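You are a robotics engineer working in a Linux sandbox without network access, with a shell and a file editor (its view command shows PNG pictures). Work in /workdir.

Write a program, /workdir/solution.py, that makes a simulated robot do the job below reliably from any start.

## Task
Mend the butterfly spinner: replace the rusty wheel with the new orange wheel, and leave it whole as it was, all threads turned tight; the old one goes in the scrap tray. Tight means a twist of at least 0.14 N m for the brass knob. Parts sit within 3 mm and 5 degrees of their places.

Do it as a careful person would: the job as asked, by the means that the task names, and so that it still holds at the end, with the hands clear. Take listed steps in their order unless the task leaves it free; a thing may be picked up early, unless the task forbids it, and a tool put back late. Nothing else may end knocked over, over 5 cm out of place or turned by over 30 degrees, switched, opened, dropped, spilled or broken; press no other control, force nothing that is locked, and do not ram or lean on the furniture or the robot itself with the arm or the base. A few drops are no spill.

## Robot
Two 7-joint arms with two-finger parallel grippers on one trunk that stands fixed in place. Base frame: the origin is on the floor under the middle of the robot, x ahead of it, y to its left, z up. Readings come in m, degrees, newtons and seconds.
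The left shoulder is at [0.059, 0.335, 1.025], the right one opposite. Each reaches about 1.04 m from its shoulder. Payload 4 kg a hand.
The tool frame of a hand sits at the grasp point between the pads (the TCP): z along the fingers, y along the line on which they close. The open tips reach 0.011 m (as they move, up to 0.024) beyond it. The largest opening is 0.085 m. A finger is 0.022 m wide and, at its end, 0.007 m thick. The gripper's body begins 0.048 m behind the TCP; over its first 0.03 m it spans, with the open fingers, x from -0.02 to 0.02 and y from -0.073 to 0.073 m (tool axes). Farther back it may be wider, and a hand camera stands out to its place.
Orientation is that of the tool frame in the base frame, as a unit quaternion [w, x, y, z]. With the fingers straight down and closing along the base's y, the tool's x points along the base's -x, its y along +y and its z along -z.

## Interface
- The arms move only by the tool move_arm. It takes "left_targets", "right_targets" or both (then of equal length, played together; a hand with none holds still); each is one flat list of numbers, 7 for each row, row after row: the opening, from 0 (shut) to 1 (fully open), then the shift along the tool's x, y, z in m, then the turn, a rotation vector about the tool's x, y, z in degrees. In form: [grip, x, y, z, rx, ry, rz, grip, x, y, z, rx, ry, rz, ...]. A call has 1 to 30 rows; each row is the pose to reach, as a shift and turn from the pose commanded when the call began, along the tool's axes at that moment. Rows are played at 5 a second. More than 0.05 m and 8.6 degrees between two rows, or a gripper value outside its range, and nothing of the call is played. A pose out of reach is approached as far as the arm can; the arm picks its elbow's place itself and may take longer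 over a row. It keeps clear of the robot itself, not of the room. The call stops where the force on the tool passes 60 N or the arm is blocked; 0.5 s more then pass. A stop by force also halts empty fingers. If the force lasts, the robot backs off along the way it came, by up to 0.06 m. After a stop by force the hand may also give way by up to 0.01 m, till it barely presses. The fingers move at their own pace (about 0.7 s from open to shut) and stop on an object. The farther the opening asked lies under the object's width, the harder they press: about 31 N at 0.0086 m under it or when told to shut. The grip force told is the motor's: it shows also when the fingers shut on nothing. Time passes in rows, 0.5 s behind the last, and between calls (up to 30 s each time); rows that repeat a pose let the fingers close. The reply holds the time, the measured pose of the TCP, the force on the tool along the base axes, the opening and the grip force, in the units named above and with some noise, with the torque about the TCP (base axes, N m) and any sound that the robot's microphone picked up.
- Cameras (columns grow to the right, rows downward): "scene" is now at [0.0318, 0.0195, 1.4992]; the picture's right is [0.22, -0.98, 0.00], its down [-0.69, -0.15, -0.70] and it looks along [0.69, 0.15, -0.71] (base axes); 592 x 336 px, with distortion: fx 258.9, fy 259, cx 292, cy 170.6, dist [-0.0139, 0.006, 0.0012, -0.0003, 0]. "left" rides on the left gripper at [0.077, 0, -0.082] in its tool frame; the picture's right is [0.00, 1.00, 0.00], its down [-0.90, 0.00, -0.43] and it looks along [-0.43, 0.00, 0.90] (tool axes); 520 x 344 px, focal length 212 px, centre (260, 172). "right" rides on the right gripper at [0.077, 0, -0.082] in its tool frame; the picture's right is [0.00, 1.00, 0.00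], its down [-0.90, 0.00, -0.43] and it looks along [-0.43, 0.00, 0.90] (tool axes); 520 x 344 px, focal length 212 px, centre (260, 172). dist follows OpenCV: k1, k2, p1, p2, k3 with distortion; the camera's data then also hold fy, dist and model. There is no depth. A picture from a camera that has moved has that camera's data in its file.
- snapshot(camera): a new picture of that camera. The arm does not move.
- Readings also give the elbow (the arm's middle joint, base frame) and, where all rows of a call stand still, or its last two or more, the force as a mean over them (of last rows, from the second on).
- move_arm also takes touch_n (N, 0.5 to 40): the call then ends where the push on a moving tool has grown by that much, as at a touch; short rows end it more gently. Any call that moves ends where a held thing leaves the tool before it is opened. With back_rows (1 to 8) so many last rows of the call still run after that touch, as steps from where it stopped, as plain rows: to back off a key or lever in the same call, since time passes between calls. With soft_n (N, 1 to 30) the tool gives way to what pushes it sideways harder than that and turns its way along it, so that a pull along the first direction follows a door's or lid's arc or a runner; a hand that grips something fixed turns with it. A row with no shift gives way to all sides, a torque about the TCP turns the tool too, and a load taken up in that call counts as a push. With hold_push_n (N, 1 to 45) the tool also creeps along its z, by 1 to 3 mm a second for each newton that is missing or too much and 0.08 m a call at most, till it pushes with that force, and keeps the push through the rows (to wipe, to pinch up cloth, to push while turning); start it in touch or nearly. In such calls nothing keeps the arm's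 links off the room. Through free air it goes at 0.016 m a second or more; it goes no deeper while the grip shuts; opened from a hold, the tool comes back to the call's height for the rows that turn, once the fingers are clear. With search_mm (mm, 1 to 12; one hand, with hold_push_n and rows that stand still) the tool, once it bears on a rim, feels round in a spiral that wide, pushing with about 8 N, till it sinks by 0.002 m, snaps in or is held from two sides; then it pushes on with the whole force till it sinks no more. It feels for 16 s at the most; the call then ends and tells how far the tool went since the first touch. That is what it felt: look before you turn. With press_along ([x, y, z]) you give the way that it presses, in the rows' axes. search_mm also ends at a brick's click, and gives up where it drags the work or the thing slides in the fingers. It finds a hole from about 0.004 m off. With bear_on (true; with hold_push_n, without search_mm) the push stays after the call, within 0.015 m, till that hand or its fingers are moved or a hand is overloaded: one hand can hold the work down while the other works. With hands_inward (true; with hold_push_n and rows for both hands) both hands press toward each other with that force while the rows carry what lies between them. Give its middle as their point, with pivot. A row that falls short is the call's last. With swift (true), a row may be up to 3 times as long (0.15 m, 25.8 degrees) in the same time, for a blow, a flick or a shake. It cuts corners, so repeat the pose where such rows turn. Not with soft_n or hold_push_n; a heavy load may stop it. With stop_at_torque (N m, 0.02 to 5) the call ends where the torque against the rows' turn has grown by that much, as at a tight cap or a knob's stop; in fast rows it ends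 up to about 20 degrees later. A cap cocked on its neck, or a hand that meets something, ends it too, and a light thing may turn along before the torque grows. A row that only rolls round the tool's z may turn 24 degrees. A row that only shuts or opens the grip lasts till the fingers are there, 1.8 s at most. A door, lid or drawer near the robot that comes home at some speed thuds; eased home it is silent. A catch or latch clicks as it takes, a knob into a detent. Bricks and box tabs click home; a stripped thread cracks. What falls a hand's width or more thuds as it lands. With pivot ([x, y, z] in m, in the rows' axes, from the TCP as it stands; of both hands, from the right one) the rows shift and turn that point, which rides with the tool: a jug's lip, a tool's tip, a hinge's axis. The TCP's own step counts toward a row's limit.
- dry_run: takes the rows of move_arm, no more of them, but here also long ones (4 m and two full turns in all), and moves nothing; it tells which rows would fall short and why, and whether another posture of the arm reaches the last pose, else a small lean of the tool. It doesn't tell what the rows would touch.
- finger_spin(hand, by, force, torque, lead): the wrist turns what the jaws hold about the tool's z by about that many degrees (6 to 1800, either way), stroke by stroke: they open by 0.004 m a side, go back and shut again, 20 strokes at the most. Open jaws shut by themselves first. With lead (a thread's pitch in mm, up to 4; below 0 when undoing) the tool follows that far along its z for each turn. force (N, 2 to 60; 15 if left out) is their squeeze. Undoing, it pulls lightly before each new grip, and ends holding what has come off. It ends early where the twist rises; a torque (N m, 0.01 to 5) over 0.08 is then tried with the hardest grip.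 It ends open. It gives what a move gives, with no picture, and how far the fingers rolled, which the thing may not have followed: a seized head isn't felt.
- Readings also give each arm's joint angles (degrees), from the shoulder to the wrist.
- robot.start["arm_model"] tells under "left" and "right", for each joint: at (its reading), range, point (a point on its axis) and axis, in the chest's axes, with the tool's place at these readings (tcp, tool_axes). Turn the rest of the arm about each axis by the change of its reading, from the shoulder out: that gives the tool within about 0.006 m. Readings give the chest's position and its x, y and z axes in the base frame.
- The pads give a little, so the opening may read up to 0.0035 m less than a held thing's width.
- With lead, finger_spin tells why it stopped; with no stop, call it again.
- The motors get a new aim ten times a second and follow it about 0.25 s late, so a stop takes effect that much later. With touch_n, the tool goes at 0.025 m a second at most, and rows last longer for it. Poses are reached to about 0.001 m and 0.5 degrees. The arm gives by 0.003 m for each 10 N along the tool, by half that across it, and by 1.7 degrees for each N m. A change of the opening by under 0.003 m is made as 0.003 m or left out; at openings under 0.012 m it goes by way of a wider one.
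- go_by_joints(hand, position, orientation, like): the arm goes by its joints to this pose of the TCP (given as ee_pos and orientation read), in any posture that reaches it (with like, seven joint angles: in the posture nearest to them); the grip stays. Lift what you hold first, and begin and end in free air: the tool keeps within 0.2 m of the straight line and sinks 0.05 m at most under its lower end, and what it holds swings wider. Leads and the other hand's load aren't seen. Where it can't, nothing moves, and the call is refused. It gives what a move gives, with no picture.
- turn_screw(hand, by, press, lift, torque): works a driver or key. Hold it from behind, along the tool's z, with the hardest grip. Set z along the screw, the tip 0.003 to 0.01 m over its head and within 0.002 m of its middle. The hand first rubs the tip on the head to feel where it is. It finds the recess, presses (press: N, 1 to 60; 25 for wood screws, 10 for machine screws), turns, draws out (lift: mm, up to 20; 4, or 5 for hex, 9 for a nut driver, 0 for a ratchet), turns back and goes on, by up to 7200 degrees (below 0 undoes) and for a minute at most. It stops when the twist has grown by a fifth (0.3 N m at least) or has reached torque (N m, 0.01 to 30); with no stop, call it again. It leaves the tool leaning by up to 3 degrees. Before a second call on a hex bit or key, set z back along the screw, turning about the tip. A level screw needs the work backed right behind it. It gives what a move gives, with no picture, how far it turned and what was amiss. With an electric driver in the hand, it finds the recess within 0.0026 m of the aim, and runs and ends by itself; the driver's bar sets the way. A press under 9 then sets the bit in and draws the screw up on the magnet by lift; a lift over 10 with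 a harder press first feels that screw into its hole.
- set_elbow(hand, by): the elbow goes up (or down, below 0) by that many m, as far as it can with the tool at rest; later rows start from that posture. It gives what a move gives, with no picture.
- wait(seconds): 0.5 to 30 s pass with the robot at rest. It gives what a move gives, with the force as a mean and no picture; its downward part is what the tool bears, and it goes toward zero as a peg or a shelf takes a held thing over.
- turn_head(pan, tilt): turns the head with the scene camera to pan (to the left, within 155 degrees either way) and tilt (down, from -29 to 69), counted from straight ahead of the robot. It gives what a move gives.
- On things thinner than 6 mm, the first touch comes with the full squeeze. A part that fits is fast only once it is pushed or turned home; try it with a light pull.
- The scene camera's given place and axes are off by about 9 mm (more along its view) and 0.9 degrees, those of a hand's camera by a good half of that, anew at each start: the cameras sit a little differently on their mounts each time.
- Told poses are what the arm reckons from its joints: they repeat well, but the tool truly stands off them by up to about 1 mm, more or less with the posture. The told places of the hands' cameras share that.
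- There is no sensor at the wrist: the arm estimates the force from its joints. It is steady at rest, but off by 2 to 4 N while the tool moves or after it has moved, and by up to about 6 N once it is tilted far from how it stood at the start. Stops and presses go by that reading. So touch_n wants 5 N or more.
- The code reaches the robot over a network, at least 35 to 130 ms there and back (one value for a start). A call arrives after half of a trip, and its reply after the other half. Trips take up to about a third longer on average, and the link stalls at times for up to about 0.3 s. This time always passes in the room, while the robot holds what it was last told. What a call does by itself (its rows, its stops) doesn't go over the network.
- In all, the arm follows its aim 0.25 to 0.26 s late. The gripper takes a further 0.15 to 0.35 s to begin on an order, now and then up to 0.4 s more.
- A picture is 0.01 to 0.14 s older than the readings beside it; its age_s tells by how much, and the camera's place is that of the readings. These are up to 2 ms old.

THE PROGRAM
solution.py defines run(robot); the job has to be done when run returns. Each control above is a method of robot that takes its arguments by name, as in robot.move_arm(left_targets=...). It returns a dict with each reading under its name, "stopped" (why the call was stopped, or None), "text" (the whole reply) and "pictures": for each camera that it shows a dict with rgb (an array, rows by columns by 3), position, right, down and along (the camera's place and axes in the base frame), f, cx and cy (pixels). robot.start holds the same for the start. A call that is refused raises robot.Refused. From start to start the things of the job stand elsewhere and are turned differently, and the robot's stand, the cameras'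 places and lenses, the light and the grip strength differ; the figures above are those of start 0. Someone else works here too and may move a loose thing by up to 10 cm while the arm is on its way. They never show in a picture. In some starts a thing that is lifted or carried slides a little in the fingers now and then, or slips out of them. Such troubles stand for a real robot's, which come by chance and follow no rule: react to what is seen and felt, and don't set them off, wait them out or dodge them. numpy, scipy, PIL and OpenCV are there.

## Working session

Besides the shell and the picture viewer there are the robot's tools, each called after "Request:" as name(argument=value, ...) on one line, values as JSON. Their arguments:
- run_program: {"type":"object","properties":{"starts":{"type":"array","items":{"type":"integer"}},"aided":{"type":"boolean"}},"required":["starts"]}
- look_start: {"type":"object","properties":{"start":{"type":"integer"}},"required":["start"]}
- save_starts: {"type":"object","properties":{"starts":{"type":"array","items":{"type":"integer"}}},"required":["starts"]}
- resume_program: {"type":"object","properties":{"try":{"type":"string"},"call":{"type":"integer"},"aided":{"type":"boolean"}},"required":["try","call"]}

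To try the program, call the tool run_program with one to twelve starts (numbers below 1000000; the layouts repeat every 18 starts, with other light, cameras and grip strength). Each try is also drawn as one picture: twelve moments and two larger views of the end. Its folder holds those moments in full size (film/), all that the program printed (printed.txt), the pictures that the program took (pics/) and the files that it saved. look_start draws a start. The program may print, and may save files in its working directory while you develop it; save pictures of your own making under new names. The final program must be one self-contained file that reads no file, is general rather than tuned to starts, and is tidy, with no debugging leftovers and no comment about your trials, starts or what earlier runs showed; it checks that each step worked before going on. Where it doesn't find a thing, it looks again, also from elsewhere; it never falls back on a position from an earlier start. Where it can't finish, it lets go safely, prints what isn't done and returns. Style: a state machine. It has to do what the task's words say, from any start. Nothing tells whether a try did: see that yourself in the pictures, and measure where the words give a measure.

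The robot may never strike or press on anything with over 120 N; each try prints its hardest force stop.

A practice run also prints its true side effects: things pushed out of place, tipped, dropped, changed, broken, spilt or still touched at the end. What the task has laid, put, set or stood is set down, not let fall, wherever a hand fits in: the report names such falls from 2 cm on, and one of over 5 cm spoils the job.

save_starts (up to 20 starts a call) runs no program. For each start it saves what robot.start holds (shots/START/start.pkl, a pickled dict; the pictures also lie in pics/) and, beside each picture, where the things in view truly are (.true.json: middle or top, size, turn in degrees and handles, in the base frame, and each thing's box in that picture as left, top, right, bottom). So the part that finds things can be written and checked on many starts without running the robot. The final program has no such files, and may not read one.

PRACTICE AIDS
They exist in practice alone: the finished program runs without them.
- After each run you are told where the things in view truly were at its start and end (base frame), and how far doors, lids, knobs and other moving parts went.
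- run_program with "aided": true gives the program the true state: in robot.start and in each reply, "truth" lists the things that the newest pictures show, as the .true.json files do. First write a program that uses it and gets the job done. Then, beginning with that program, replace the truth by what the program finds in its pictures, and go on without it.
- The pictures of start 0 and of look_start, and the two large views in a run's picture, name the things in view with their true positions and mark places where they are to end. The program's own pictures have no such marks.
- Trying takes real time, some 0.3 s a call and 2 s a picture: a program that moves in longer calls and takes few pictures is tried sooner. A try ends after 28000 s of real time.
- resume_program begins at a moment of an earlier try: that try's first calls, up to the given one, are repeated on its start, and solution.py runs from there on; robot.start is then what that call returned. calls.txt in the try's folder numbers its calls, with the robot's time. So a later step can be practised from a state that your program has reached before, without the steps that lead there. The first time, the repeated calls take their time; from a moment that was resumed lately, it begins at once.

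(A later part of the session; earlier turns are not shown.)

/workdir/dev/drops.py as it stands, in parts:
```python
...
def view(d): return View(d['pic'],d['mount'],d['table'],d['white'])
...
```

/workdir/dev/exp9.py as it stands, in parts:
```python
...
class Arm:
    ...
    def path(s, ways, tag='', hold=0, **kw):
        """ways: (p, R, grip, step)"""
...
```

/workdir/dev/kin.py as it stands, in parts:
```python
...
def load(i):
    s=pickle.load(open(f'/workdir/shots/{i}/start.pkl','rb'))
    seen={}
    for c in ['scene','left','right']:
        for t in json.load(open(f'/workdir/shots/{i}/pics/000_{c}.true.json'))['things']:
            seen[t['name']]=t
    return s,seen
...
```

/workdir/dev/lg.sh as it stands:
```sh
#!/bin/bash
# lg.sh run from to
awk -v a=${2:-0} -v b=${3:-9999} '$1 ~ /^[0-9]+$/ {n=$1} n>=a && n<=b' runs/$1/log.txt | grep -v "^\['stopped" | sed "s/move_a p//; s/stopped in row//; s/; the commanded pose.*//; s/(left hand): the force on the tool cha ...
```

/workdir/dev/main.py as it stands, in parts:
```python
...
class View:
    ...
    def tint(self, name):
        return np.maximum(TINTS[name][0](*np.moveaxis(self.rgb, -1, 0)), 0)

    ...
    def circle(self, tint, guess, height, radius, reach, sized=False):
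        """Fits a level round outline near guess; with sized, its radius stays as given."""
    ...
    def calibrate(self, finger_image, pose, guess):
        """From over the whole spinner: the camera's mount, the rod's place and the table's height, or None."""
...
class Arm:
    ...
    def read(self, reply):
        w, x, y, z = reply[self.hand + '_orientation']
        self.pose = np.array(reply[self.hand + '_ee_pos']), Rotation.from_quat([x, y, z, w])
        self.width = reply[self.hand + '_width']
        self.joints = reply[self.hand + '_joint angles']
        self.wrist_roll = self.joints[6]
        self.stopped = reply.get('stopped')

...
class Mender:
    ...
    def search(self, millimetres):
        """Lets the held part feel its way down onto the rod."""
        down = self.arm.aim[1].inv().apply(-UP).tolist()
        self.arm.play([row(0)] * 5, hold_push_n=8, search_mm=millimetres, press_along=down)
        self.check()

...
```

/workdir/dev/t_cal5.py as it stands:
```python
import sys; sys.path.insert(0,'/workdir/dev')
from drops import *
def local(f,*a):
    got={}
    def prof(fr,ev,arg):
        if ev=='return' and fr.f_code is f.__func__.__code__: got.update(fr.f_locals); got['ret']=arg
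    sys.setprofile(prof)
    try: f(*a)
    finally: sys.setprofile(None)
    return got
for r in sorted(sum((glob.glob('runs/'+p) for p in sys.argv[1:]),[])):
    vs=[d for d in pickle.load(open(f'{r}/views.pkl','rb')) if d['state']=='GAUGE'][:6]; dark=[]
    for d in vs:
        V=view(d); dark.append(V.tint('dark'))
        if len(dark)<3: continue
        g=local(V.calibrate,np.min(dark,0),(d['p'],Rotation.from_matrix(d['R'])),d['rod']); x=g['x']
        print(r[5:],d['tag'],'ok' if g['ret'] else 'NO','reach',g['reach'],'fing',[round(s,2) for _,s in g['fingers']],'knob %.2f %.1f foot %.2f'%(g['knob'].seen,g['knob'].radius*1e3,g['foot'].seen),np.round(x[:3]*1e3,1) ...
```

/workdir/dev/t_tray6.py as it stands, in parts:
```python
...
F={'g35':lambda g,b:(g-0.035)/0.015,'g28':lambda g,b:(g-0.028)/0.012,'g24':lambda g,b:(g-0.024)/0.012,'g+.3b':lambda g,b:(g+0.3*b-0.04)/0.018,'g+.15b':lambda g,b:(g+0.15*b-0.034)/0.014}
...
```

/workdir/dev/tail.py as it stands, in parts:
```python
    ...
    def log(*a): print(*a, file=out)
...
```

```bash
cd /workdir && cat > dev/t_fing.py <<'E'
import sys; sys.path.insert(0,'/workdir/dev')
from drops import *
exec(open('dev/t_cal5.py').read().split('for r in sorted')[0])
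ims=[]
for r in sys.argv[1:]:
    vs=[d for d in pickle.load(open(f'runs/{r}/views.pkl','rb')) if d['state']=='GAUGE'][:3]; dark=np.min([view(d).tint('dark') for d in vs],0); d=vs[-1]; V=view(d); pose=(d['p'],Rotation.from_matrix(d['R']))
    V.calibrate(dark,pose,d['rod'])
    for side in (-1,1):
        g=local(V.finger_corner,dark,pose,side,3); c=g['ret'][0].astype(int); Z=8; H=26
        print(r,side,g['ret'],np.round(g['fit'].fun,1).tolist(),np.round(g['strength'],2).tolist())
        for src in (np.dstack([np.clip((2-dark)*200,0,255).astype(np.uint8)]*3),d['pic']['rgb'][:,:,::-1]):
            im=cv2.resize(np.ascontiguousarray(src[c[1]-H//2:c[1]+H+H//2,c[0]-H:c[0]+H]),None,fx=Z,fy=Z,interpolation=cv2.INTER_CUBIC)
            for p,o,n in zip(g['points']+g['shift'],g['offset'],g['normals']):
                cv2.circle(im,tuple(((p+o*n-[c[0]-H,c[1]-H//2]+0.5)*Z).astype(int).tolist()),2,(0,0,255),-1)
                cv2.circle(im,tuple(((p+g['fit'].x-[c[0]-H,c[1]-H//2]+0.5)*Z).astype(int).tolist()),1,(0,255,0),-1)
            ims.append(im)
cv2.imwrite('/workdir/tmp/a.png',np.vstack([np.hstack(ims[k:k+4]) for k in range(0,len(ims),4)]))
E
python3 dev/t_fing.py 018_start306 018_start305; grep -n -E "^## (SCREW|TIGHTEN|ALIGN)" runs/018_start301/log.txt
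```

```text
018_start306 -1 (array([177.51151856, 206.92315187]), np.float64(0.9333333333333333)) [-0.0, 0.1, 0.2, 0.4, 0.1, -0.1, 0.0, -0.0, -0.0, 0.1, -0.1, -0.1, -0.1, -0.3, 0.0, -0.3, 0.0, -0.1, 0.2, 0.8, -0.1, -0.0, -0.1, 0.0, -0.1, -0.2, -0.0, 0.0, -0.2, -0.0] [0.5699999928474426, 0.5799999833106995, 0.5699999928474426, 0.5, 0.33000001311302185, 0.33000001311302185, 0.3499999940395355, 0.3499999940395355, 0.36000001430511475, 0.36000001430511475, 0.6100000143051147, 0.5400000214576721, 0.6200000047683716, 0.6299999952316284, 0.5799999833106995, 0.6600000262260437, 0.5699999928474426, 0.6399999856948853, 0.550000011920929, 0.550000011920929, 0.3799999952316284, 0.3700000047683716, 0.3700000047683716, 0.4099999964237213, 0.4099999964237213, 0.3700000047683716, 0.3799999952316284, 0.41999998688697815, 0.4000000059604645, 0.0]
018_start306 1 (array([346.77570685, 208.29550198]), np.float64(0.6333333333333333)) [-0.3, -0.2, -0.1, 0.2, 0.2, -0.1, 0.0, -0.1, 0.0, 0.2, -0.1, 0.1, -0.1, -0.1, 0.1, -0.2, 0.1, -0.0, 0.5, 1.1, -0.0, -0.0, -0.0, -0.0, 0.0, 0.0, 0.0, 0.0, -0.0, -0.0] [0.41999998688697815, 0.44999998807907104, 0.46000000834465027, 0.4300000071525574, 0.28999999165534973, 0.20999999344348907, 0.20000000298023224, 0.20000000298023224, 0.15000000596046448, 0.15000000596046448, 0.47999998927116394, 0.5199999809265137, 0.5799999833106995, 0.47999998927116394, 0.550000011920929, 0.5600000023841858, 0.5299999713897705, 0.6000000238418579, 0.550000011920929, 0.5600000023841858, 0.029999999329447746, 0.029999999329447746, 0.029999999329447746, 0.03999999910593033, 0.0, 0.0, 0.0, 0.019999999552965164, 0.0, 0.0]
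018_start305 -1 (array([178.72476532, 213.85850216]), np.float64(0.9333333333333333)) [0.1, 0.1, 0.2, 0.1, -0.1, -0.2, -0.2, -0.2, -0.2, -0.2, 0.3, -0.1, 0.0, 0.1, -0.0, -0.1, -0.1, 0.1, 0.2, 1.1, 0.1, 0.2, 0.1, 0.1, 0.1, 0.1, 0.1, -0.1, -0.6, -0.0] [0.49000000953674316, 0.49000000953674316, 0.4699999988079071, 0.4000000059604645, 0.3199999928474426, 0.30000001192092896, 0.3100000023841858, 0.3199999928474426, 0.3199999928474426, 0.3199999928474426, 0.41999998688697815, 0.4000000059604645, 0.3400000035762787, 0.4000000059604645, 0.3799999952316284, 0.3799999952316284, 0.4399999976158142, 0.3700000047683716, 0.4099999964237213, 0.4000000059604645, 0.33000001311302185, 0.3400000035762787, 0.3499999940395355, 0.3499999940395355, 0.36000001430511475, 0.36000001430511475, 0.3499999940395355, 0.36000001430511475, 0.28999999165534973, 0.0]
018_start305 1 (array([348.35548863, 213.49699253]), np.float64(0.9)) [0.1, 0.1, 0.3, 0.3, 0.1, -0.2, -0.4, -0.5, -0.5, -0.5, -0.1, -0.0, -0.1, 0.0, -0.1, 0.1, -0.0, 0.2, 0.2, 1.4, -0.0, 0.0, 0.1, 0.2, 0.0, -0.1, -0.0, 0.0, -0.0, -0.0] [0.4099999964237213, 0.4099999964237213, 0.4099999964237213, 0.3700000047683716, 0.28999999165534973, 0.25, 0.25999999046325684, 0.27000001072883606, 0.27000001072883606, 0.2800000011920929, 0.44999998807907104, 0.5, 0.46000000834465027, 0.4699999988079071, 0.4699999988079071, 0.44999998807907104, 0.4699999988079071, 0.4300000071525574, 0.41999998688697815, 0.4000000059604645, 0.28999999165534973, 0.30000001192092896, 0.3100000023841858, 0.30000001192092896, 0.28999999165534973, 0.28999999165534973, 0.28999999165534973, 0.2800000011920929, 0.0, 0.0]
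250:## ALIGN 
266:## ALIGN 
319:## SCREW brass knob
333:## TIGHTEN 
425:## SCREW brass knob
446:## TIGHTEN 
```

View /workdir/tmp/a.png

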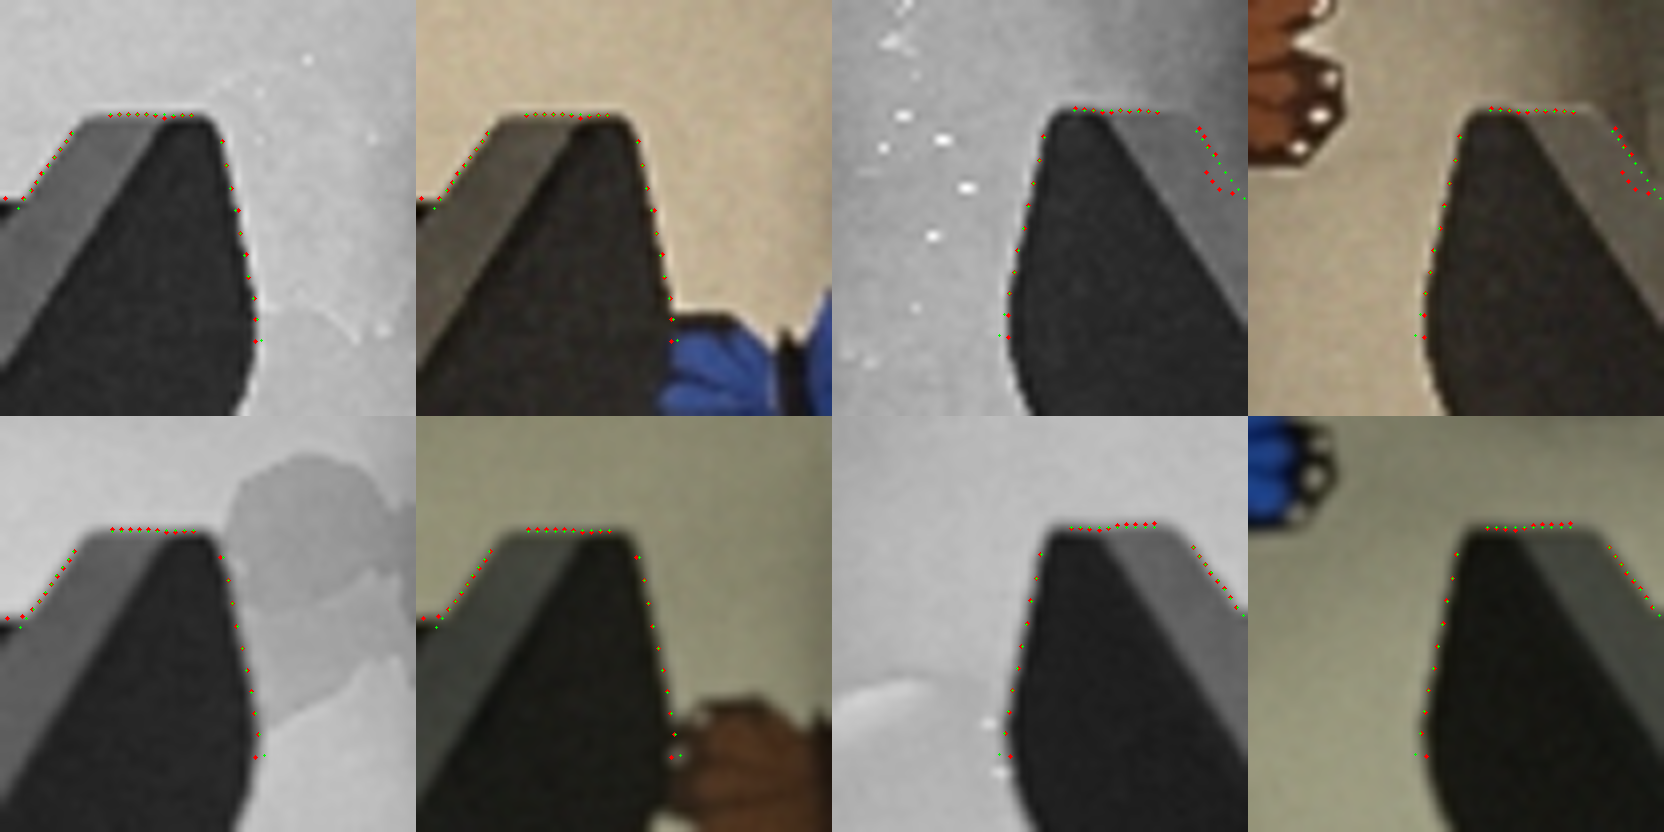

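```bash
cd /workdir && dev/lg.sh 018_start301 126 300 190 | cut -c1-190
```

```text
 126 256.5 [668.1,138.2,927.8] F [0.2,0.9,-0.3] w 39.9 j [30,36,-0,92,52,35,-85] e 1.37 
## INSPECT 
 127 257.3 [668.4,138.8,948.7] F [0.5,2.0,-0.9] w 39.9 j [28,34,-2,91,49,38,-82] e 1.37 
 128 259.0 [664.3,141.3,950.0] F [-0.6,0.8,-0.9] w 84.9 j [12,30,-14,100,49,20,-56] e 1.39 
 129 pic 
 = foot ('',[675.1,140.9])
 = wheel_yaw ('orange wheel',27.8)
## FETCH 
 130 262.7 [563.0,573.8,951.1] F [0.9,0.7,-1.4] w 84.9 j [-19,21,3,114,48,12,-60] e 1.42 
 131 pic 
 = find_small ('green bead',[612.0,610.0])
 = headings [36.4,-7.5]
 132 265.1 [603.3,604.8,804.2] F [-1.4,0.9,-0.6] w 48.9 j [0,47,34,112,44,-16,-67] e 1.31 
 133 pic 
 = body ('green bead',None)
!! Setback('the green bead does not stand where it was seen')
## RECOVER 
 134 266.8 [603.7,604.3,922.9] F [0.3,1.2,0.1] w 48.9 j [-22,29,0,107,52,11,-62] e 1.39 
## INSPECT 
 135 267.7 [604.3,604.6,950.2] F [1.3,0.3,-0.8] w 48.9 j [-28,27,-7,105,48,17,-56] e 1.4 
 136 271.1 [665.3,143.3,947.0] F [1.5,0.6,-0.1] w 84.9 j [8,31,-20,100,56,23,-62] e 1.39 
 137 pic 
 = foot ('',[674.9,140.8])
 = wheel_yaw ('orange wheel',27.7)
## FETCH 
 138 274.6 [564.3,572.1,952.0] F [-1.2,0.4,0.6] w 84.9 j [-23,21,-3,113,52,14,-64] e 1.42 
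 139 pic 
 = find_small ('green bead',[555.0,538.0])
 = headings [3.3,-7.5]
 140 276.5 [542.9,538.1,803.9] F [0.1,2.1,0.7] w 48.9 j [-16,41,24,125,60,-38,-37] e 1.34 
 141 pic 
 = body ('green bead',[555.0,539.6])
 142 278.8 [547.9,539.9,798.3] F [-0.5,1.1,0.2] w 44.7 j [-17,42,24,124,60,-38,-37] e 1.33 
 143 280.6 [548.2,539.5,769.6] F [0.5,2.6,-0.2] w 44.7 j [-16,47,24,124,54,-41,-33] e 1.31 t9 
 144 282.6 [548.1,539.8,770.0] F [0.7,2.9,0.0] w 29.7 j [-16,47,24,124,54,-41,-33] e 1.31 
## THREAD green bead
 145 286.0 [669.3,142.0,924.8] F [1.0,1.3,-0.1] w 29.7 j [49,37,43,102,122,-19,-142] e 1.36 
 146 pic 
 = body ('green bead',[675.5,141.0])
 = foot ('',[675.1,140.3])
 147 290.6 [668.7,141.0,846.5] F [-0.2,2.8,1.1] w 29.1 j [25,40,6,105,109,5,-122] e 1.35 t7 17 TOUCH
 148 291.8 [668.6,141.0,846.4] F [-0.1,2.5,0.2] w 44.7 j [26,40,6,105,109,5,-122] e 1.35 
 149 293.3 [668.1,140.6,927.8] F [-0.3,-0.3,0.0] w 44.7 j [50,37,45,102,119,-20,-140] e 1.36 
## INSPECT 
 150 294.9 [515.4,199.8,1084.7] F [0.2,0.0,-0.9] w 44.7 j [89,20,90,100,157,-56,-174] e 1.42 
 151 304.4 go_by_ p [514.7,200.2,1085.2] F [0.2,0.8,-0.4] w 44.7 j [24,6,2,99,11,52,-26] e 1.44 {'hand': 'left','position': [0.5148689978609153,0.2,1.0847151752168323],'orientation': [np.flo
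 152 306.8 [664.3,142.0,949.3] F [-0.8,2.3,-0.3] w 84.9 j [25,29,5,100,22,15,-34] e 1.39 
 153 pic 
 = foot ('',[675.0,140.9])
 = wheel_yaw ('orange wheel',27.7)
## FETCH 
 154 309.3 [583.7,346.1,948.5] F [0.1,0.5,-0.9] w 84.9 j [21,18,22,121,24,6,-38] e 1.42 
 155 pic 
 = find_wheel ('blue wheel',[642.0,361.0])
 = body ('blue wheel',[642.3,359.4])
 = wheel_yaw ('blue wheel',-8.4)
 = headings [15.4,-9.3]
 156 312.2 [631.1,357.6,804.5] F [-1.1,1.1,-0.3] w 42.9 j [22,43,27,119,17,-15,-42] e 1.33 
 157 pic 
 = body ('blue wheel',[643.4,359.4])
 158 313.7 [636.7,357.7,806.4] F [-1.2,1.1,-1.9] w 38.7 j [22,43,27,118,18,-14,-42] e 1.33 
 159 315.5 [636.2,357.3,778.0] F [-0.6,2.0,0.4] w 38.7 j [23,48,28,118,18,-18,-44] e 1.3 t9 
 160 316.7 [636.0,357.3,778.1] F [-1.0,2.1,0.4] w 24.0 j [23,48,28,118,18,-18,-44] e 1.3 
## THREAD blue wheel
 161 319.1 [669.6,142.0,933.1] F [-0.3,0.9,-1.7] w 24.0 j [23,31,4,101,22,12,-32] e 1.39 
 162 pic 
 = body ('blue wheel',[676.7,141.0])
 = foot ('',[674.9,140.5])
 163 322.7 [667.4,141.5,873.8] F [2.4,1.0,3.0] w 24.0 j [28,37,11,105,22,2,-34] e 1.36 t7 
 164 323.9 [665.8,139.3,869.9] F [-1.7,-0.9,-0.5] w 39.6 j [29,37,12,105,22,2,-34] e 1.36 
 165 324.9 [666.9,141.9,927.6] F [-0.5,1.0,0.7] w 39.6 j [23,31,3,102,28,12,-38] e 1.38 
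## INSPECT 
 166 325.7 [666.4,142.4,950.3] F [1.1,1.1,-0.5] w 39.9 j [21,29,0,100,27,16,-36] e 1.39 
 167 327.4 [665.0,141.6,949.7] F [-0.7,0.7,-0.6] w 85.2 j [23,29,3,100,28,16,-38] e 1.39 
 168 pic 
 = foot ('',[675.0,140.8])
 = wheel_yaw ('orange wheel',27.7)
 = wheel_yaw ('blue wheel',-35.7)
## ALIGN 
 169 329.1 [667.7,141.8,933.9] F [1.3,0.4,0.8] w 39.3 j [22,31,2,101,28,13,-37] e 1.39 
 170 330.1 [667.5,141.8,893.5] F [0.6,1.8,-0.8] w 39.3 j [26,34,8,104,29,6,-40] e 1.37 
 171 331.5 [667.6,141.5,874.8] F [0.2,1.7,1.1] w 39.3 j [28,37,11,104,28,2,-41] e 1.36 t9 
 172 332.9 [667.6,141.6,873.4] F [0.0,1.5,-0.3] w 23.7 j [28,37,11,105,28,2,-41] e 1.36 
 173 333.9 [667.2,141.4,875.8] F [-0.3,0.7,-0.2] w 23.7 j [32,37,14,104,27,4,-43] e 1.36 
 174 334.8 [667.6,141.2,872.8] F [-0.1,1.0,-0.8] w 23.7 j [32,37,15,104,27,3,-43] e 1.36 t6 
 175 336.0 [667.6,139.3,873.5] F [0.3,-1.4,-1.1] w 39.6 j [32,37,15,104,27,3,-43] e 1.36 
 176 337.1 [668.5,141.9,928.2] F [-0.3,2.3,0.5] w 39.6 j [27,31,8,101,26,12,-39] e 1.38 
## INSPECT 
 177 337.9 [668.6,141.5,949.1] F [-0.1,1.7,-0.6] w 39.6 j [26,30,6,99,25,16,-38] e 1.39 
 178 339.3 [665.1,141.8,949.8] F [0.8,0.5,-0.4] w 85.2 j [24,29,4,100,25,16,-36] e 1.39 
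 179 pic 
 = foot ('',[674.9,140.8])
 = wheel_yaw ('orange wheel',27.8)
 = wheel_yaw ('blue wheel',-30.6)
## ALIGN 
 180 340.8 [667.4,141.1,933.5] F [0.4,1.4,-0.1] w 39.3 j [27,31,7,100,26,14,-39] e 1.39 
 181 341.9 [667.3,141.4,893.9] F [0.7,1.7,-1.6] w 39.3 j [30,35,12,103,26,7,-41] e 1.37 
 182 343.5 [667.7,141.2,873.9] F [0.6,2.4,-0.5] w 39.3 j [32,37,14,104,26,4,-42] e 1.36 t9 
 183 344.9 [667.2,141.4,873.7] F [-0.6,-0.9,-0.5] w 24.0 j [32,37,14,104,26,4,-42] e 1.36 
 184 346.0 [667.1,141.9,875.4] F [-0.9,0.4,-2.6] w 24.0 j [28,37,11,104,27,3,-40] e 1.36 
 185 347.6 [667.4,141.6,873.9] F [-1.1,1.6,2.1] w 24.0 j [28,37,11,104,27,3,-40] e 1.36 t6 
 186 348.8 [667.0,139.0,871.2] F [0.5,-1.6,-1.6] w 39.6 j [29,37,12,104,27,2,-40] e 1.36 
 187 349.8 [667.5,142.2,927.1] F [-0.3,0.1,-0.7] w 39.9 j [24,31,4,101,26,12,-36] e 1.38 
## INSPECT 
 188 350.6 [668.3,142.4,949.1] F [0.3,0.2,-2.0] w 39.6 j [22,29,2,100,26,16,-35] e 1.39 
 189 352.1 [665.1,141.8,949.2] F [0.5,1.0,-0.4] w 84.9 j [24,29,4,100,26,16,-36] e 1.39 
 190 pic 
 = foot ('',[674.8,140.7])
 = wheel_yaw ('orange wheel',28.1)
 = wheel_yaw ('blue wheel',-33.3)
## FETCH 
 191 354.4 [732.4,305.7,949.9] F [-0.6,1.9,-0.1] w 84.9 j [8,33,4,92,21,19,-32] e 1.38 
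 192 pic 
 = find_small ('red bead',[792.0,316.0])
 = headings [8.5,-7.5]
 193 356.8 [781.1,315.7,804.2] F [-0.9,0.8,0.2] w 42.0 j [10,52,10,88,20,4,-35] e 1.29 
 194 pic 
 = body ('red bead',[792.5,316.5])
 195 358.3 [784.4,315.6,797.8] F [0.3,0.6,-1.1] w 38.1 j [10,53,10,87,20,4,-35] e 1.28 
 196 360.2 [785.3,315.6,769.8] F [-0.3,1.7,1.2] w 38.1 j [11,56,12,87,20,1,-36] e 1.26 t9 
 197 361.4 [785.2,315.8,769.5] F [-0.7,1.9,1.0] w 21.9 j [11,56,12,87,20,1,-36] e 1.26 
## THREAD red bead
 198 363.8 [668.3,142.2,926.6] F [1.0,2.4,1.8] w 21.9 j [25,31,6,101,26,12,-38] e 1.38 
 199 pic 
 = body ('red bead',[675.3,141.1])
 = foot ('',[675.0,140.7])
 200 366.4 [668.1,141.3,889.5] F [-1.1,1.4,4.8] w 21.9 j [29,35,11,104,26,5,-40] e 1.37 t7 
 201 367.6 [667.8,141.3,887.2] F [-1.7,2.5,-1.4] w 37.5 j [29,35,11,104,26,5,-40] e 1.37 
 202 368.6 [667.8,141.3,928.0] F [0.5,2.4,-0.1] w 37.5 j [26,31,6,101,26,12,-37] e 1.38 
## INSPECT 
 203 369.4 [668.3,141.7,949.5] F [0.4,1.0,-1.7] w 37.5 j [24,29,4,100,25,16,-36] e 1.39 
 204 370.8 [665.3,141.5,949.9] F [0.6,0.8,-0.3] w 85.2 j [24,29,4,100,25,16,-36] e 1.39 
 205 pic 
 = foot ('',[674.8,140.7])
 = wheel_yaw ('orange wheel',27.7)
 = wheel_yaw ('blue wheel',-33.3)
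## FETCH 
 206 373.4 [546.2,479.4,949.2] F [0.8,1.7,-0.9] w 85.2 j [10,17,26,123,25,5,-39] e 1.43 
 207 pic 
 = find_small ('brass knob',[597.0,508.0])
 = headings [27.8,-7.5]
 208 375.0 [587.1,503.3,804.5] F [-0.6,0.7,-1.2] w 47.1 j [8,43,30,122,23,-20,-44] e 1.33 
 209 pic 
 = body ('brass knob',[598.9,506.8])
 210 377.2 [598.6,506.7,795.4] F [-0.4,1.2,0.3] w 43.2 j [-26,51,-14,78,14,54,-19] e 1.29 
 211 379.0 [598.7,507.2,766.1] F [0.0,1.2,0.4] w 43.2 j [-25,53,-13,79,14,50,-20] e 1.28 t9 
 212 380.4 [598.4,506.6,766.4] F [0.3,0.4,-0.3] w 26.7 j [-25,53,-13,79,14,50,-20] e 1.28 
## SCREW brass knob
 213 383.4 [676.3,141.0,922.1] F [-0.6,2.6,0.6] w 26.7 j [10,55,-23,45,19,83,-8] e 1.27 
 214 pic 
 = foot ('',[675.2,140.5])
 215 386.3 [675.9,141.1,922.8] F [0.6,-0.3,0.6] w 26.7 j [34,59,54,47,-44,90,-122] e 1.24 
 216 388.1 [674.7,141.1,910.7] F [-0.2,0.9,0.0] w 26.7 j [34,59,54,49,-44,88,-122] e 1.24 t6 5 TOUCH
 217 405.3 [674.7,147.7,908.6] F [-1.5,-1.3,8.1] w 26.7 j [34,58,52,51,-43,86,-121] e 1.24 {'hold_push_n': 8,'search_mm': 4,'press_along': [-0.005213909222401818,0.0072650867002332096,0.9999
 218 410.7 [676.8,148.7,908.9] F [2.1,-1.1,8.5] w 26.7 j [-2,63,-61,48,51,88,137] e 1.22 {'stop_at_torque': 0.4} 
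 219 411.7 [676.0,149.3,908.7] F [2.0,0.0,5.0] w 26.7 j [-2,63,-61,48,51,88,137] e 1.22 
 220 412.7 [675.8,149.4,908.7] F [2.0,0.1,8.9] w 26.7 j [-2,63,-61,48,51,88,137] e 1.22 
 221 414.4 [675.7,149.6,908.6] F [0.5,1.9,-0.5] w 42.3 j [-2,63,-61,48,51,88,137] e 1.22 
 222 419.6 [674.7,150.2,900.8] F [0.0,1.4,-0.3] w 39.6 j [36,61,62,52,-51,89,-104] e 1.22 
 223 422.4 [675.4,150.0,902.3] F [1.1,0.1,2.4] w 0.0 j [15,53,-4,50,3,77,-32] e 1.28 {'stop_at_torque': 0.4} 6 (left hand): the held thing left the tool
 224 424.2 [675.3,150.3,902.5] F [0.3,1.5,-1.0] w 39.9 j [7,55,-26,50,22,79,-9] e 1.27 
## TIGHTEN 
 225 473.3 finger p [675.4,140.4,902.2] F [1.7,-0.2,0.1] w 12.9 j [4,58,-38,48,31,82,166] e 1.25 {'hand': 'left','by': 720,'force': 20,'torque': 0.3,'lead': 1.0} ['fingers rolled: 720.0','st
 226 540.7 finger p [675.1,139.9,901.2] F [0.7,0.7,-0.5] w 12.9 j [16,52,-1,50,0,76,2] e 1.28 {'hand': 'left','by': 720,'force': 20,'torque': 0.3,'lead': 1.0} ['fingers rolled: 720.0','strok
 227 584.1 finger p [675.2,139.9,901.1] F [-0.5,0.0,0.1] w 12.9 j [9,54,-20,49,16,78,89] e 1.27 {'hand': 'left','by': 720,'force': 20,'torque': 0.3,'lead': 1.0} it turns too hard,or the stro
 228 642.5 finger p [675.4,140.4,900.2] F [-0.3,0.5,0.7] w 12.9 j [9,55,-20,49,16,78,90] e 1.27 {'hand': 'left','by': 720,'force': 20,'torque': 0.3,'lead': 1.0} ['fingers rolled: 720.0','str
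 229 701.6 finger p [675.7,140.6,900.2] F [-0.5,1.4,0.0] w 12.9 j [9,55,-20,48,15,79,90] e 1.27 {'hand': 'left','by': 720,'force': 20,'torque': 0.3,'lead': 1.0} ['fingers rolled: 720.0','str
 230 760.0 finger p [675.4,140.4,899.5] F [0.0,0.0,-0.2] w 12.9 j [9,55,-21,48,15,79,91] e 1.27 {'hand': 'left','by': 720,'force': 20,'torque': 0.3,'lead': 1.0} ['fingers rolled: 720.0','str
!! Setback('the knob does not get tight')
## RECOVER 
 231 761.3 [674.7,140.3,922.1] F [-0.3,1.3,0.1] w 39.9 j [9,54,-21,46,15,82,91] e 1.27 
## INSPECT 
 232 762.2 [674.6,139.9,948.6] F [0.2,1.5,-1.2] w 39.9 j [9,54,-21,42,15,87,92] e 1.27 
 233 765.7 [664.9,141.9,950.4] F [0.4,2.6,-0.6] w 85.2 j [34,29,19,101,-5,13,-9] e 1.39 
 234 pic 
 = foot ('',[674.8,140.9])
!! Setback('the brass knob is not on the rod')
## RECOVER 
## INSPECT 
 235 766.7 [665.0,142.2,950.0] F [-0.2,2.1,-0.8] w 85.2 j [34,29,19,101,-5,13,-9] e 1.39 
 236 pic 
 = foot ('',[674.9,140.9])
## RESCUE 
 237 768.4 [539.1,200.9,1079.1] F [0.9,1.0,-1.0] w 85.2 j [64,3,43,111,21,33,-36] e 1.45 
 238 pic 
 239 771.1 [540.0,501.2,1078.6] F [-0.6,1.0,-0.2] w 85.2 j [84,-15,104,108,-2,33,27] e 1.43 
 240 pic 
 241 775.3 [540.1,-50.5,1080.5] F [0.2,1.4,-1.1] w 85.2 j [74,26,34,82,16,49,-54] e 1.4 
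 242 pic 
 243 777.9 [840.6,50.1,950.6] F [-0.3,2.0,0.1] w 85.2 j [27,54,11,52,0,38,-14] e 1.27 
 244 pic 
 = seek ('brass knob',[926.0,34.0,755.0],[0.1,0.99,0.0])
 = best_grip ('z',[0.11,-0.59,-0.8],'y',[0.97,-0.1,0.21],'lean',55,1,'gap',-142.0,'c',2566.6)
 = best_grip ('z',[0.71,-0.0,-0.7],'y',[-0.1,-0.99,-0.1],'lean',0,0,'gap',1.0,'c',20.7)
 245 780.5 [891.6,41.4,927.2] F [0.9,2.3,-0.5] w 49.2 j [32,62,20,44,5,34,-23] e 1.22 
 246 782.2 [892.1,41.5,819.1] F [1.2,2.6,-0.3] w 49.2 j [33,70,22,48,5,23,-28] e 1.17 
 247 785.7 [914.4,42.3,766.1] F [0.6,0.9,0.2] w 49.2 j [30,78,22,38,4,24,-28] e 1.11 t8 
 248 787.4 [914.1,41.8,766.9] F [0.9,0.0,2.6] w 34.5 j [30,78,22,39,4,24,-28] e 1.11 
 249 789.9 [913.6,43.1,929.0] F [0.2,2.1,-2.1] w 34.5 j [29,66,18,34,4,39,-21] e 1.19 
## PARK brass knob
 250 794.8 [667.7,573.8,808.7] F [0.6,1.0,-1.1] w 33.9 j [-17,60,12,53,-11,68,-4] e 1.24 
 251 797.2 [667.0,573.7,773.7] F [-0.6,0.5,1.0] w 33.9 j [-17,62,12,54,-12,64,-3] e 1.22 t5 9 TOUCH
 252 799.2 [665.8,573.5,772.4] F [-0.3,1.7,0.8] w 50.4 j [-17,62,12,55,-12,64,-3] e 1.22 
 253 800.2 [665.5,573.2,832.8] F [0.0,1.5,-0.6] w 50.4 j [-17,58,12,52,-11,71,-4] e 1.25 
 254 802.3 [613.7,542.2,949.0] F [-0.4,1.1,-0.9] w 85.2 j [0,26,23,109,-7,10,-8] e 1.4 
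 255 pic 
 = find_small ('brass knob',[672.0,568.0])
## INSPECT 
 256 804.9 [666.3,142.4,949.5] F [0.7,2.3,0.4] w 85.2 j [34,30,19,101,-2,14,-11] e 1.39 
 257 pic 
 = foot ('',[674.6,140.3])
## RESCUE 
 258 806.5 [538.7,199.8,1080.0] F [-0.2,1.0,-0.3] w 85.2 j [62,3,40,110,21,33,-36] e 1.45 
 259 pic 
 260 809.5 [539.9,500.0,1079.7] F [1.2,1.6,-0.6] w 85.2 j [82,-18,99,108,7,33,18] e 1.43 
 261 pic 
 262 813.6 [541.1,-48.6,1079.1] F [0.3,0.8,0.7] w 85.2 j [79,28,43,82,10,48,-49] e 1.39 
 263 pic 
 264 817.9 [619.5,535.5,949.6] F [-0.8,2.9,-2.0] w 85.2 j [0,26,22,108,-2,11,-12] e 1.4 
 265 pic 
 = seek ('brass knob',[674.0,568.0,758.0],[-0.59,0.81,0.0])
 = best_grip ('z',[0.48,-0.66,-0.57],'y',[-0.81,-0.59,-0.0],'lean',-15,1,'gap',17.0,'c',2.9)
 = best_grip ('z',[0.34,0.25,-0.91],'y',[0.59,-0.81,0.0],'lean',0,0,'gap',26.0,'c',10.0)
 266 822.1 [649.2,603.6,927.7] F [2.5,0.4,-0.8] w 49.2 j [-68,74,-67,54,7,72,88] e 1.14 
 267 823.7 [649.7,601.9,811.6] F [0.2,2.6,-0.1] w 49.2 j [-68,84,-63,55,10,65,95] e 1.08 
 268 827.1 [663.5,581.7,764.0] F [0.4,2.3,-0.4] w 49.2 j [-66,88,-62,55,10,61,96] e 1.05 t8 
 269 829.0 [663.4,581.9,764.2] F [0.0,2.1,-0.5] w 27.3 j [-66,88,-62,55,10,61,96] e 1.05 
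 270 831.5 [662.7,582.0,924.2] F [2.0,2.6,-0.8] w 27.3 j [-66,74,-66,56,7,68,87] e 1.15 
## PARK brass knob
 271 835.7 [615.3,400.7,810.4] F [0.9,1.5,0.0] w 27.3 j [-17,60,-20,58,14,79,-17] e 1.24 
 272 838.3 [615.3,401.1,773.6] F [0.6,0.7,-0.3] w 27.3 j [-16,62,-19,59,14,75,-17] e 1.22 t5 10 TOUCH
 273 839.5 [615.4,401.1,773.8] F [0.6,0.5,0.4] w 43.5 j [-16,62,-19,59,14,75,-17] e 1.22 
 274 840.5 [615.4,400.8,833.6] F [0.2,0.3,-0.6] w 43.5 j [-16,58,-19,57,13,82,-16] e 1.25 
 275 842.9 [555.0,382.3,950.7] F [-0.6,3.3,-1.1] w 85.2 j [14,15,16,125,53,7,-67] e 1.43 
 276 pic 
 = find_small ('brass knob',[615.0,403.0])
## INSPECT 
 277 844.9 [663.7,141.1,947.4] F [0.5,2.1,-0.2] w 85.2 j [15,30,-9,100,44,19,-52] e 1.39 
 278 pic 
 = foot ('',[675.0,140.5])
 = wheel_yaw ('orange wheel',28.6)
 = wheel_yaw ('blue wheel',-28.7)
## FETCH 
 279 847.1 [558.2,386.9,951.3] F [0.1,0.8,0.6] w 85.2 j [12,15,15,124,49,7,-62] e 1.43 
 280 pic 
 = find_small ('brass knob',[615.0,403.0])
 = headings [17.0,-7.5]
 281 848.8 [605.4,400.5,804.2] F [-0.8,1.0,-1.5] w 47.1 j [27,47,43,124,41,-26,-65] e 1.31 
 282 pic 
 = body ('brass knob',[615.9,402.5])
 283 852.3 [615.8,401.6,793.7] F [-0.4,0.6,0.8] w 43.2 j [-24,54,-32,80,31,56,-32] e 1.28 
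 284 854.9 [615.3,402.4,766.8] F [0.3,0.3,0.7] w 43.2 j [-24,56,-31,80,32,52,-33] e 1.26 t9 
 285 856.3 [615.6,402.3,767.4] F [0.2,0.9,-0.1] w 27.6 j [-24,56,-31,80,32,53,-32] e 1.26 
## SCREW brass knob
 286 858.9 [675.0,139.2,922.5] F [-0.6,0.6,-1.9] w 27.6 j [5,57,-39,45,32,85,-14] e 1.26 
 287 pic 
 = foot ('',[675.5,140.1])
 288 861.6 [674.3,139.3,922.0] F [-0.3,1.5,-0.6] w 27.6 j [36,59,59,48,-47,90,-114] e 1.23 
 289 863.4 [675.0,140.0,907.8] F [0.2,1.8,1.5] w 27.6 j [36,60,58,50,-47,88,-114] e 1.23 t6 5 TOUCH
 290 868.6 [674.9,140.1,906.7] F [-1.3,-3.0,0.3] w 27.3 j [-1,65,-65,48,55,90,141] e 1.21 {'stop_at_torque': 0.4} 
 291 869.6 [674.9,140.1,906.7] F [-0.1,-3.6,-3.2] w 27.3 j [-1,65,-65,48,55,90,141] e 1.21 
 292 870.7 [674.9,140.2,906.7] F [-1.1,-3.2,0.8] w 27.3 j [-2,65,-65,48,55,90,141] e 1.21 
 293 871.9 [674.7,141.3,905.4] F [-0.8,0.5,-0.2] w 43.5 j [-1,65,-65,47,55,90,141] e 1.21 
 294 877.2 [674.3,140.5,906.5] F [-0.8,0.7,-0.6] w 40.5 j [36,60,59,50,-48,88,-105] e 1.23 
 295 883.3 [674.2,140.3,905.1] F [-0.4,-1.9,1.1] w 27.9 j [-2,68,-73,48,63,93,148] e 1.19 {'stop_at_torque': 0.4} 
 296 889.2 [674.9,140.7,905.7] F [0.7,0.7,-0.7] w 39.9 j [36,60,57,50,-46,88,-103] e 1.23 
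 297 895.0 [673.7,140.4,904.4] F [-3.7,-0.7,0.3] w 27.9 j [-2,66,-68,48,58,91,152] e 1.2 {'stop_at_torque': 0.4} 
 298 901.5 [674.3,140.8,904.9] F [-0.4,0.5,-0.6] w 39.9 j [35,58,52,50,-42,86,-107] e 1.24 
 299 907.6 [674.0,140.5,903.5] F [-3.5,-1.6,-0.2] w 27.6 j [-2,68,-73,48,62,93,149] e 1.19 {'stop_at_torque': 0.4} 
 300 914.1 [674.3,140.7,904.3] F [-0.1,-1.3,-1.6] w 39.9 j [36,60,58,50,-47,88,-104] e 1.23 
```

```bash
cd /workdir && cat > dev/screws.py <<'E'
import sys,glob,re,numpy as np
for r in sorted(sum((glob.glob('runs/'+p) for p in sys.argv[1:]),[])):
    txt=open(r+'/log.txt').read(); segs=txt.split('\n## ')
    P=lambda l:np.array(eval(re.search(r' p (\[.*?\])',l).group(1))); F=lambda l:eval(re.search(r' F (\[.*?\])',l).group(1))
    cal=re.findall(r'= calibrate (\(.*)',txt); cal=eval(cal[-1]) if cal else None
    for seg in segs:
        L=seg.split('\n')
        if seg.startswith('UNSCREW'):
            c=[P(l) for l in L if ' w 2' in l and ' p [' in l]; o=[P(l) for l in L if ' w 4' in l and ' p [' in l or ' w 39' in l]
            un=np.mean(c,0)[:2]-cal[2]; uo=np.mean(o,0)[:2]-cal[2]
        if seg.startswith('SCREW') and 'foot' in seg:
            rod=np.array(eval(re.search(r"= foot \('', (\[.*?\])",seg).group(1))); T=[l for l in L if 'touch_n' in l][0]; k=L.index(T)
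            c=[P(l) for l in L[k+1:] if ' w 2' in l and ' p [' in l]
            print(r[5:],'rod',rod,'touch',(P(T)[:2]-rod).round(1),'h %.1f'%(P(T)[2]-cal[3]-25),F(T),'SEARCH' if 'search_mm' in seg else '','| closed',(np.mean(c,0)[:2]-rod).round(1),'| unscrew closed',un.round(1),'open',uo.round(1))
E
python3 dev/screws.py '012_*' '015_*' '018_*'; grep -h "search_mm" runs/018_start301/log.txt | cut -c230-700; grep -c search_mm runs/01[58]_*/log.txt | tr '\n' ' '
```

```text
012_start72 rod [715.7 194.4] touch [-0.1 -0.4] h 141.3 [-0.5, 1.8, 1.9]  | closed [-0.5 -0.2] | unscrew closed [-0.2 -0. ] open [0.  0.1]
012_start79 rod [601.8  15.1] touch [-0.1  0.2] h 140.6 [1.0, 2.3, 0.7]  | closed [0.2 0.5] | unscrew closed [0.2 0.2] open [0.4 0.2]
012_start85 rod [676.4 137.7] touch [-0.8 -1.3] h 143.8 [-0.2, 1.0, -0.2] SEARCH | closed [-0.2  1.4] | unscrew closed [0.1 0.6] open [0.5 1.2]
015_start200 rod [656.   21.9] touch [-0.4  0.1] h 140.5 [-0.3, -0.6, 1.1]  | closed [-0.4  0.4] | unscrew closed [-0.6 -0.3] open [-0.2  0.1]
015_start201 rod [672.6  70.2] touch [0.4 0.2] h 144.5 [-3.3, -0.6, 1.2] SEARCH | closed [-2.7  0.1] | unscrew closed [-1.  -0.6] open [-0.4 -0.1]
015_start203 rod [673.6  75.5] touch [0.3 1.8] h 142.7 [-1.6, -0.2, -3.9] SEARCH | closed [0.4 2.3] | unscrew closed [ 0.3 -0.2] open [ 0.5 -0.2]
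015_start204 rod [643.6 145.4] touch [-0.6  0.4] h 140.8 [0.9, 0.2, 0.8]  | closed [-0.3 -0.3] | unscrew closed [0.2 0.3] open [0.4 0.1]
018_start300 rod [714.9  79.4] touch [-0.2 -0.8] h 141.5 [1.9, -0.7, 3.4]  | closed [-0.9 -0.5] | unscrew closed [ 0.  -0.2] open [-0.1  0.1]
018_start301 rod [675.2 140.5] touch [-0.5  0.6] h 144.1 [-0.2, 0.9, 0.0] SEARCH | closed [0.6 8.3] | unscrew closed [ 0.1 -0.6] open [ 0.2 -0.2]
018_start301 rod [675.5 140.1] touch [-0.5 -0.1] h 141.2 [0.2, 1.8, 1.5]  | closed [-1.1  0.2] | unscrew closed [ 0.1 -0.6] open [ 0.2 -0.2]
018_start302 rod [669.  208.4] touch [0.2 1.8] h 140.8 [-1.1, 0.1, 5.7]  | closed [-0.1  1.4] | unscrew closed [-0.1 -0.3] open [-0.1 -0.2]
018_start303 rod [693.7 132.9] touch [ 0.1 -0.7] h 140.9 [1.2, -1.2, 1.4]  | closed [ 0.3 -0.5] | unscrew closed [ 0.2 -0.2] open [ 0.2 -0.5]
018_start304 rod [685.4 194.2] touch [0.5 1.1] h 140.6 [1.3, 2.7, 0.8]  | closed [1. 1.] | unscrew closed [0.  0.2] open [0.5 0.3]
018_start305 rod [604.8  32.3] touch [-1.1  0.7] h 141.0 [0.8, 0.9, 1.4]  | closed [-1.1  0.4] | unscrew closed [-0.4  0.1] open [ 0.1 -0. ]
018_start307 rod [706.2 116.1] touch [-1.1  0.2] h 140.7 [-0.1, 0.1, 1.4]  | closed [-0.9  0.4] | unscrew closed [-0.   0.1] open [ 0.4 -0.2]
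018_start310 rod [665.3  -5.8] touch [-0.3 -0.5] h 140.9 [0.1, -0.2, 0.0]  | closed [-0.4 -0.3] | unscrew closed [-0.  -0.1] open [-0.  -0.5]
018_start313 rod [601.3  14.5] touch [ 0.5 -0.1] h 140.9 [-0.3, -0.7, 0.3]  | closed [1.2 0.4] | unscrew closed [-0.2  0.2] open [ 0.1 -0.4]
018_start314 rod [602.9 136.8] touch [-0.2  0.4] h 140.9 [0.0, -0.3, 0.5]  | closed [-0.2  0.6] | unscrew closed [-0.1  0.1] open [ 0.4 -0.2]
018_start315 rod [604.6 148.1] touch [-0.2  1. ] h 143.9 [-0.8, 0.3, -0.2] SEARCH | closed [-0.4  1.3] | unscrew closed [-0.3  0.3] open [0.2 0.5]
 ['the left tool went since the first touch: [-0.0002, 0.0064, -0.0019]']
runs/015_start200/log.txt:2 runs/015_start201/log.txt:3 runs/015_start203/log.txt:2 runs/015_start204/log.txt:1 runs/018_start300/log.txt:1 runs/018_start301/log.txt:1 runs/018_start302/log.txt:0 runs/018_start303/log.txt:0 runs/018_start304/log.txt:0 runs/018_start305/log.txt:0 runs/018_start306/log.txt:0 runs/018_start307/log.txt:0 runs/018_start310/log.txt:0 runs/018_start313/log.txt:1 runs/018_start314/log.txt:0 runs/018_start315/log.txt:1 
```

```bash
cd /workdir && for r in 303 307 310; do echo "== $r"; grep -B9 -A1 '^!!' runs/018_start$r/log.txt | cut -c1-200; done; grep -E "= (seek|best_grip|find_small \('(green|red))" runs/018_start310/log.txt runs/018_start307/log.txt | cut -c14-200; for r in runs/018_*; do echo $r $(grep -c '^## ALIGN' $r/log.txt) $(grep -c '^## THREAD' $r/log.txt) $(grep -c 'out of reach' $r/log.txt) $(grep -c go_by_ $r/log.txt); done
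```

```text
== 303
            = foot ('', [693.4, 132.2])
            = wheel_yaw ('blue wheel', -4.4)
## TAKE 
  74  175.9 move_a p [686.2, 134.0, 933.4] F [-0.3, -3.2, 0.4] w 39.3 j [-3, 39, -39, 96, 74, 32, -72] e 1.35   
  75  177.0 move_a p [685.6, 132.9, 893.3] F [-1.4, -1.6, 1.7] w 39.3 j [-0, 42, -34, 98, 83, 29, -83] e 1.34   
  76  179.1 move_a p [687.2, 133.3, 874.1] F [-0.2, 1.0, 0.3] w 39.3 j [1, 43, -32, 99, 88, 27, -88] e 1.33 {'touch_n': 9}  
  77  180.6 move_a p [686.3, 133.0, 874.6] F [-1.6, 0.4, 0.9] w 22.9 j [1, 43, -32, 99, 88, 27, -88] e 1.33   
  78  181.9 move_a p [686.6, 132.8, 934.0] F [-2.0, -1.1, 0.4] w 0.0 j [-3, 39, -38, 96, 73, 32, -72] e 1.35  stopped in row 3 (left hand): the held thing left the tool; the commanded pose is now the 
  79  183.2 wait p [686.6, 132.8, 934.1] F [-2.0, -1.1, 0.3] w 0.0 j [-3, 39, -38, 96, 73, 32, -72] e 1.35 {'seconds': 0.7}  
!! Setback('the blue wheel slipped out of the fingers')
## RECOVER 
== 307
            = wheel_yaw ('orange wheel', 24.8)
## FETCH 
 130  254.6 move_a p [535.4, 344.0, 949.7] F [-0.8, -2.6, -2.3] w 85.3 j [32, 13, 32, 129, 39, 4, -54] e 1.43   
 131        pic 
            = find_small ('green bead', [597.0, 358.0])
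            = headings [12.4, -8.7]
 132  256.8 move_a p [586.5, 355.8, 803.9] F [0.1, -2.3, -0.8] w 49.1 j [32, 45, 41, 128, 34, -27, -57] e 1.32   
 133        pic 
            = body ('green bead', None)
!! Setback('the green bead does not stand where it was seen')
## RECOVER 
== 310
 196  356.6 move_a p [782.1, 150.6, 803.8] F [0.0, 0.6, -0.7] w 42.0 j [21, 54, 7, 82, 24, 8, -37] e 1.27   
 197        pic 
            = body ('red bead', [791.9, 149.1])
 198  358.1 move_a p [785.0, 149.7, 797.7] F [-1.2, 0.2, -2.1] w 37.9 j [21, 54, 7, 82, 24, 8, -37] e 1.27   
 199  359.9 move_a p [785.0, 149.4, 769.3] F [0.2, -0.2, 0.6] w 37.9 j [22, 58, 9, 82, 23, 4, -38] e 1.25 {'touch_n': 9}  
 200  361.2 move_a p [784.9, 149.4, 769.5] F [0.3, 0.0, 0.7] w 22.1 j [22, 58, 9, 82, 23, 4, -38] e 1.25   
## THREAD red bead
 201  362.5 move_a p [784.1, 149.5, 896.8] F [-1.0, 0.0, -1.3] w 0.0 j [17, 46, -1, 79, 25, 20, -34] e 1.32  stopped in row 4 (left hand): the held thing left the tool; the commanded pose is now the m
 202  363.7 wait p [783.9, 149.4, 896.6] F [-0.2, 0.2, -1.6] w 0.0 j [17, 46, -1, 79, 25, 20, -34] e 1.32 {'seconds': 0.7}  
!! Setback('the red bead slipped out of the fingers')
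## RECOVER 
--
 214  380.5 move_a p [725.4, 169.3, 949.1] F [-0.3, 0.4, -0.9] w 85.2 j [14, 35, -5, 90, 33, 22, -42] e 1.37   
 215        pic 
            = seek ('red bead', [786.0, 169.0, 748.0], [0.0, 0.0, 1.0])
            = best_grip ('z', [0.42, -0.0, -0.91], 'y', [-0.0, -1.0, 0.0], 'lean', 25, 1, 'gap', 29.0, 'c', 0.0)
 216  383.0 move_a p [768.5, 170.5, 926.4] F [0.0, -0.2, -1.2] w 43.7 j [11, 47, -9, 64, 18, 47, -25] e 1.31   
 217  384.5 move_a p [768.4, 169.7, 827.5] F [0.3, 0.1, -0.5] w 43.7 j [13, 53, -6, 70, 19, 34, -29] e 1.28   
 218  387.7 move_a p [781.1, 169.7, 769.7] F [-0.4, 0.4, 0.4] w 43.7 j [13, 59, -4, 68, 20, 30, -29] e 1.24 {'touch_n': 8}  
 219  389.6 move_a p [781.0, 169.6, 769.8] F [-0.4, 0.6, 0.4] w 0.0 j [13, 59, -4, 68, 20, 30, -29] e 1.24   
 220  390.9 move_a p [781.0, 169.6, 769.8] F [-0.5, 0.5, 0.6] w 37.9 j [13, 59, -4, 68, 20, 30, -29] e 1.24   
!! Setback('the fingers did not close on the red bead')
## RECOVER 
t310/log.txt:            = find_small ('red bead', [792.0, 148.0])
t310/log.txt:            = find_small ('green bead', [624.0, 442.0])
t310/log.txt:            = find_small ('green bead', [624.0, 442.0])
t310/log.txt:            = find_small ('red bead', [792.0, 148.0])
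t310/log.txt:            = seek ('red bead', [786.0, 169.0, 748.0], [0.0, 0.0, 1.0])
t310/log.txt:            = best_grip ('z', [0.42, -0.0, -0.91], 'y', [-0.0, -1.0, 0.0], 'lean', 25, 1, 'gap', 29.0, 'c', 0.0)
t310/log.txt:            = seek ('red bead', [738.0, 145.0, 748.0], [0.0, 0.0, 1.0])
t310/log.txt:            = best_grip ('z', [0.34, -0.25, -0.91], 'y', [-0.59, -0.81, 0.0], 'lean', 25, 1, 'gap', 19.0, 'c', 0.1)
t310/log.txt:            = find_small ('red bead', [702.0, 478.0])
t310/log.txt:            = find_small ('red bead', [702.0, 478.0])
t307/log.txt:            = find_small ('red bead', [804.0, 292.0])
t307/log.txt:            = find_small ('green bead', [594.0, 358.0])
t307/log.txt:            = find_small ('green bead', [597.0, 358.0])
t307/log.txt:            = find_small ('green bead', [660.0, 421.0])
t307/log.txt:            = find_small ('red bead', [804.0, 292.0])
runs/018_start300 0 4 0 1
runs/018_start301 2 4 0 2
runs/018_start302 2 4 0 1
runs/018_start303 0 4 0 1
runs/018_start304 0 4 0 1
runs/018_start305 0 4 0 2
runs/018_start306 0 0 0 6
runs/018_start307 1 4 0 1
runs/018_start310 3 5 0 3
runs/018_start313 0 4 0 1
runs/018_start314 0 4 0 1
runs/018_start315 1 4 0 2
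```

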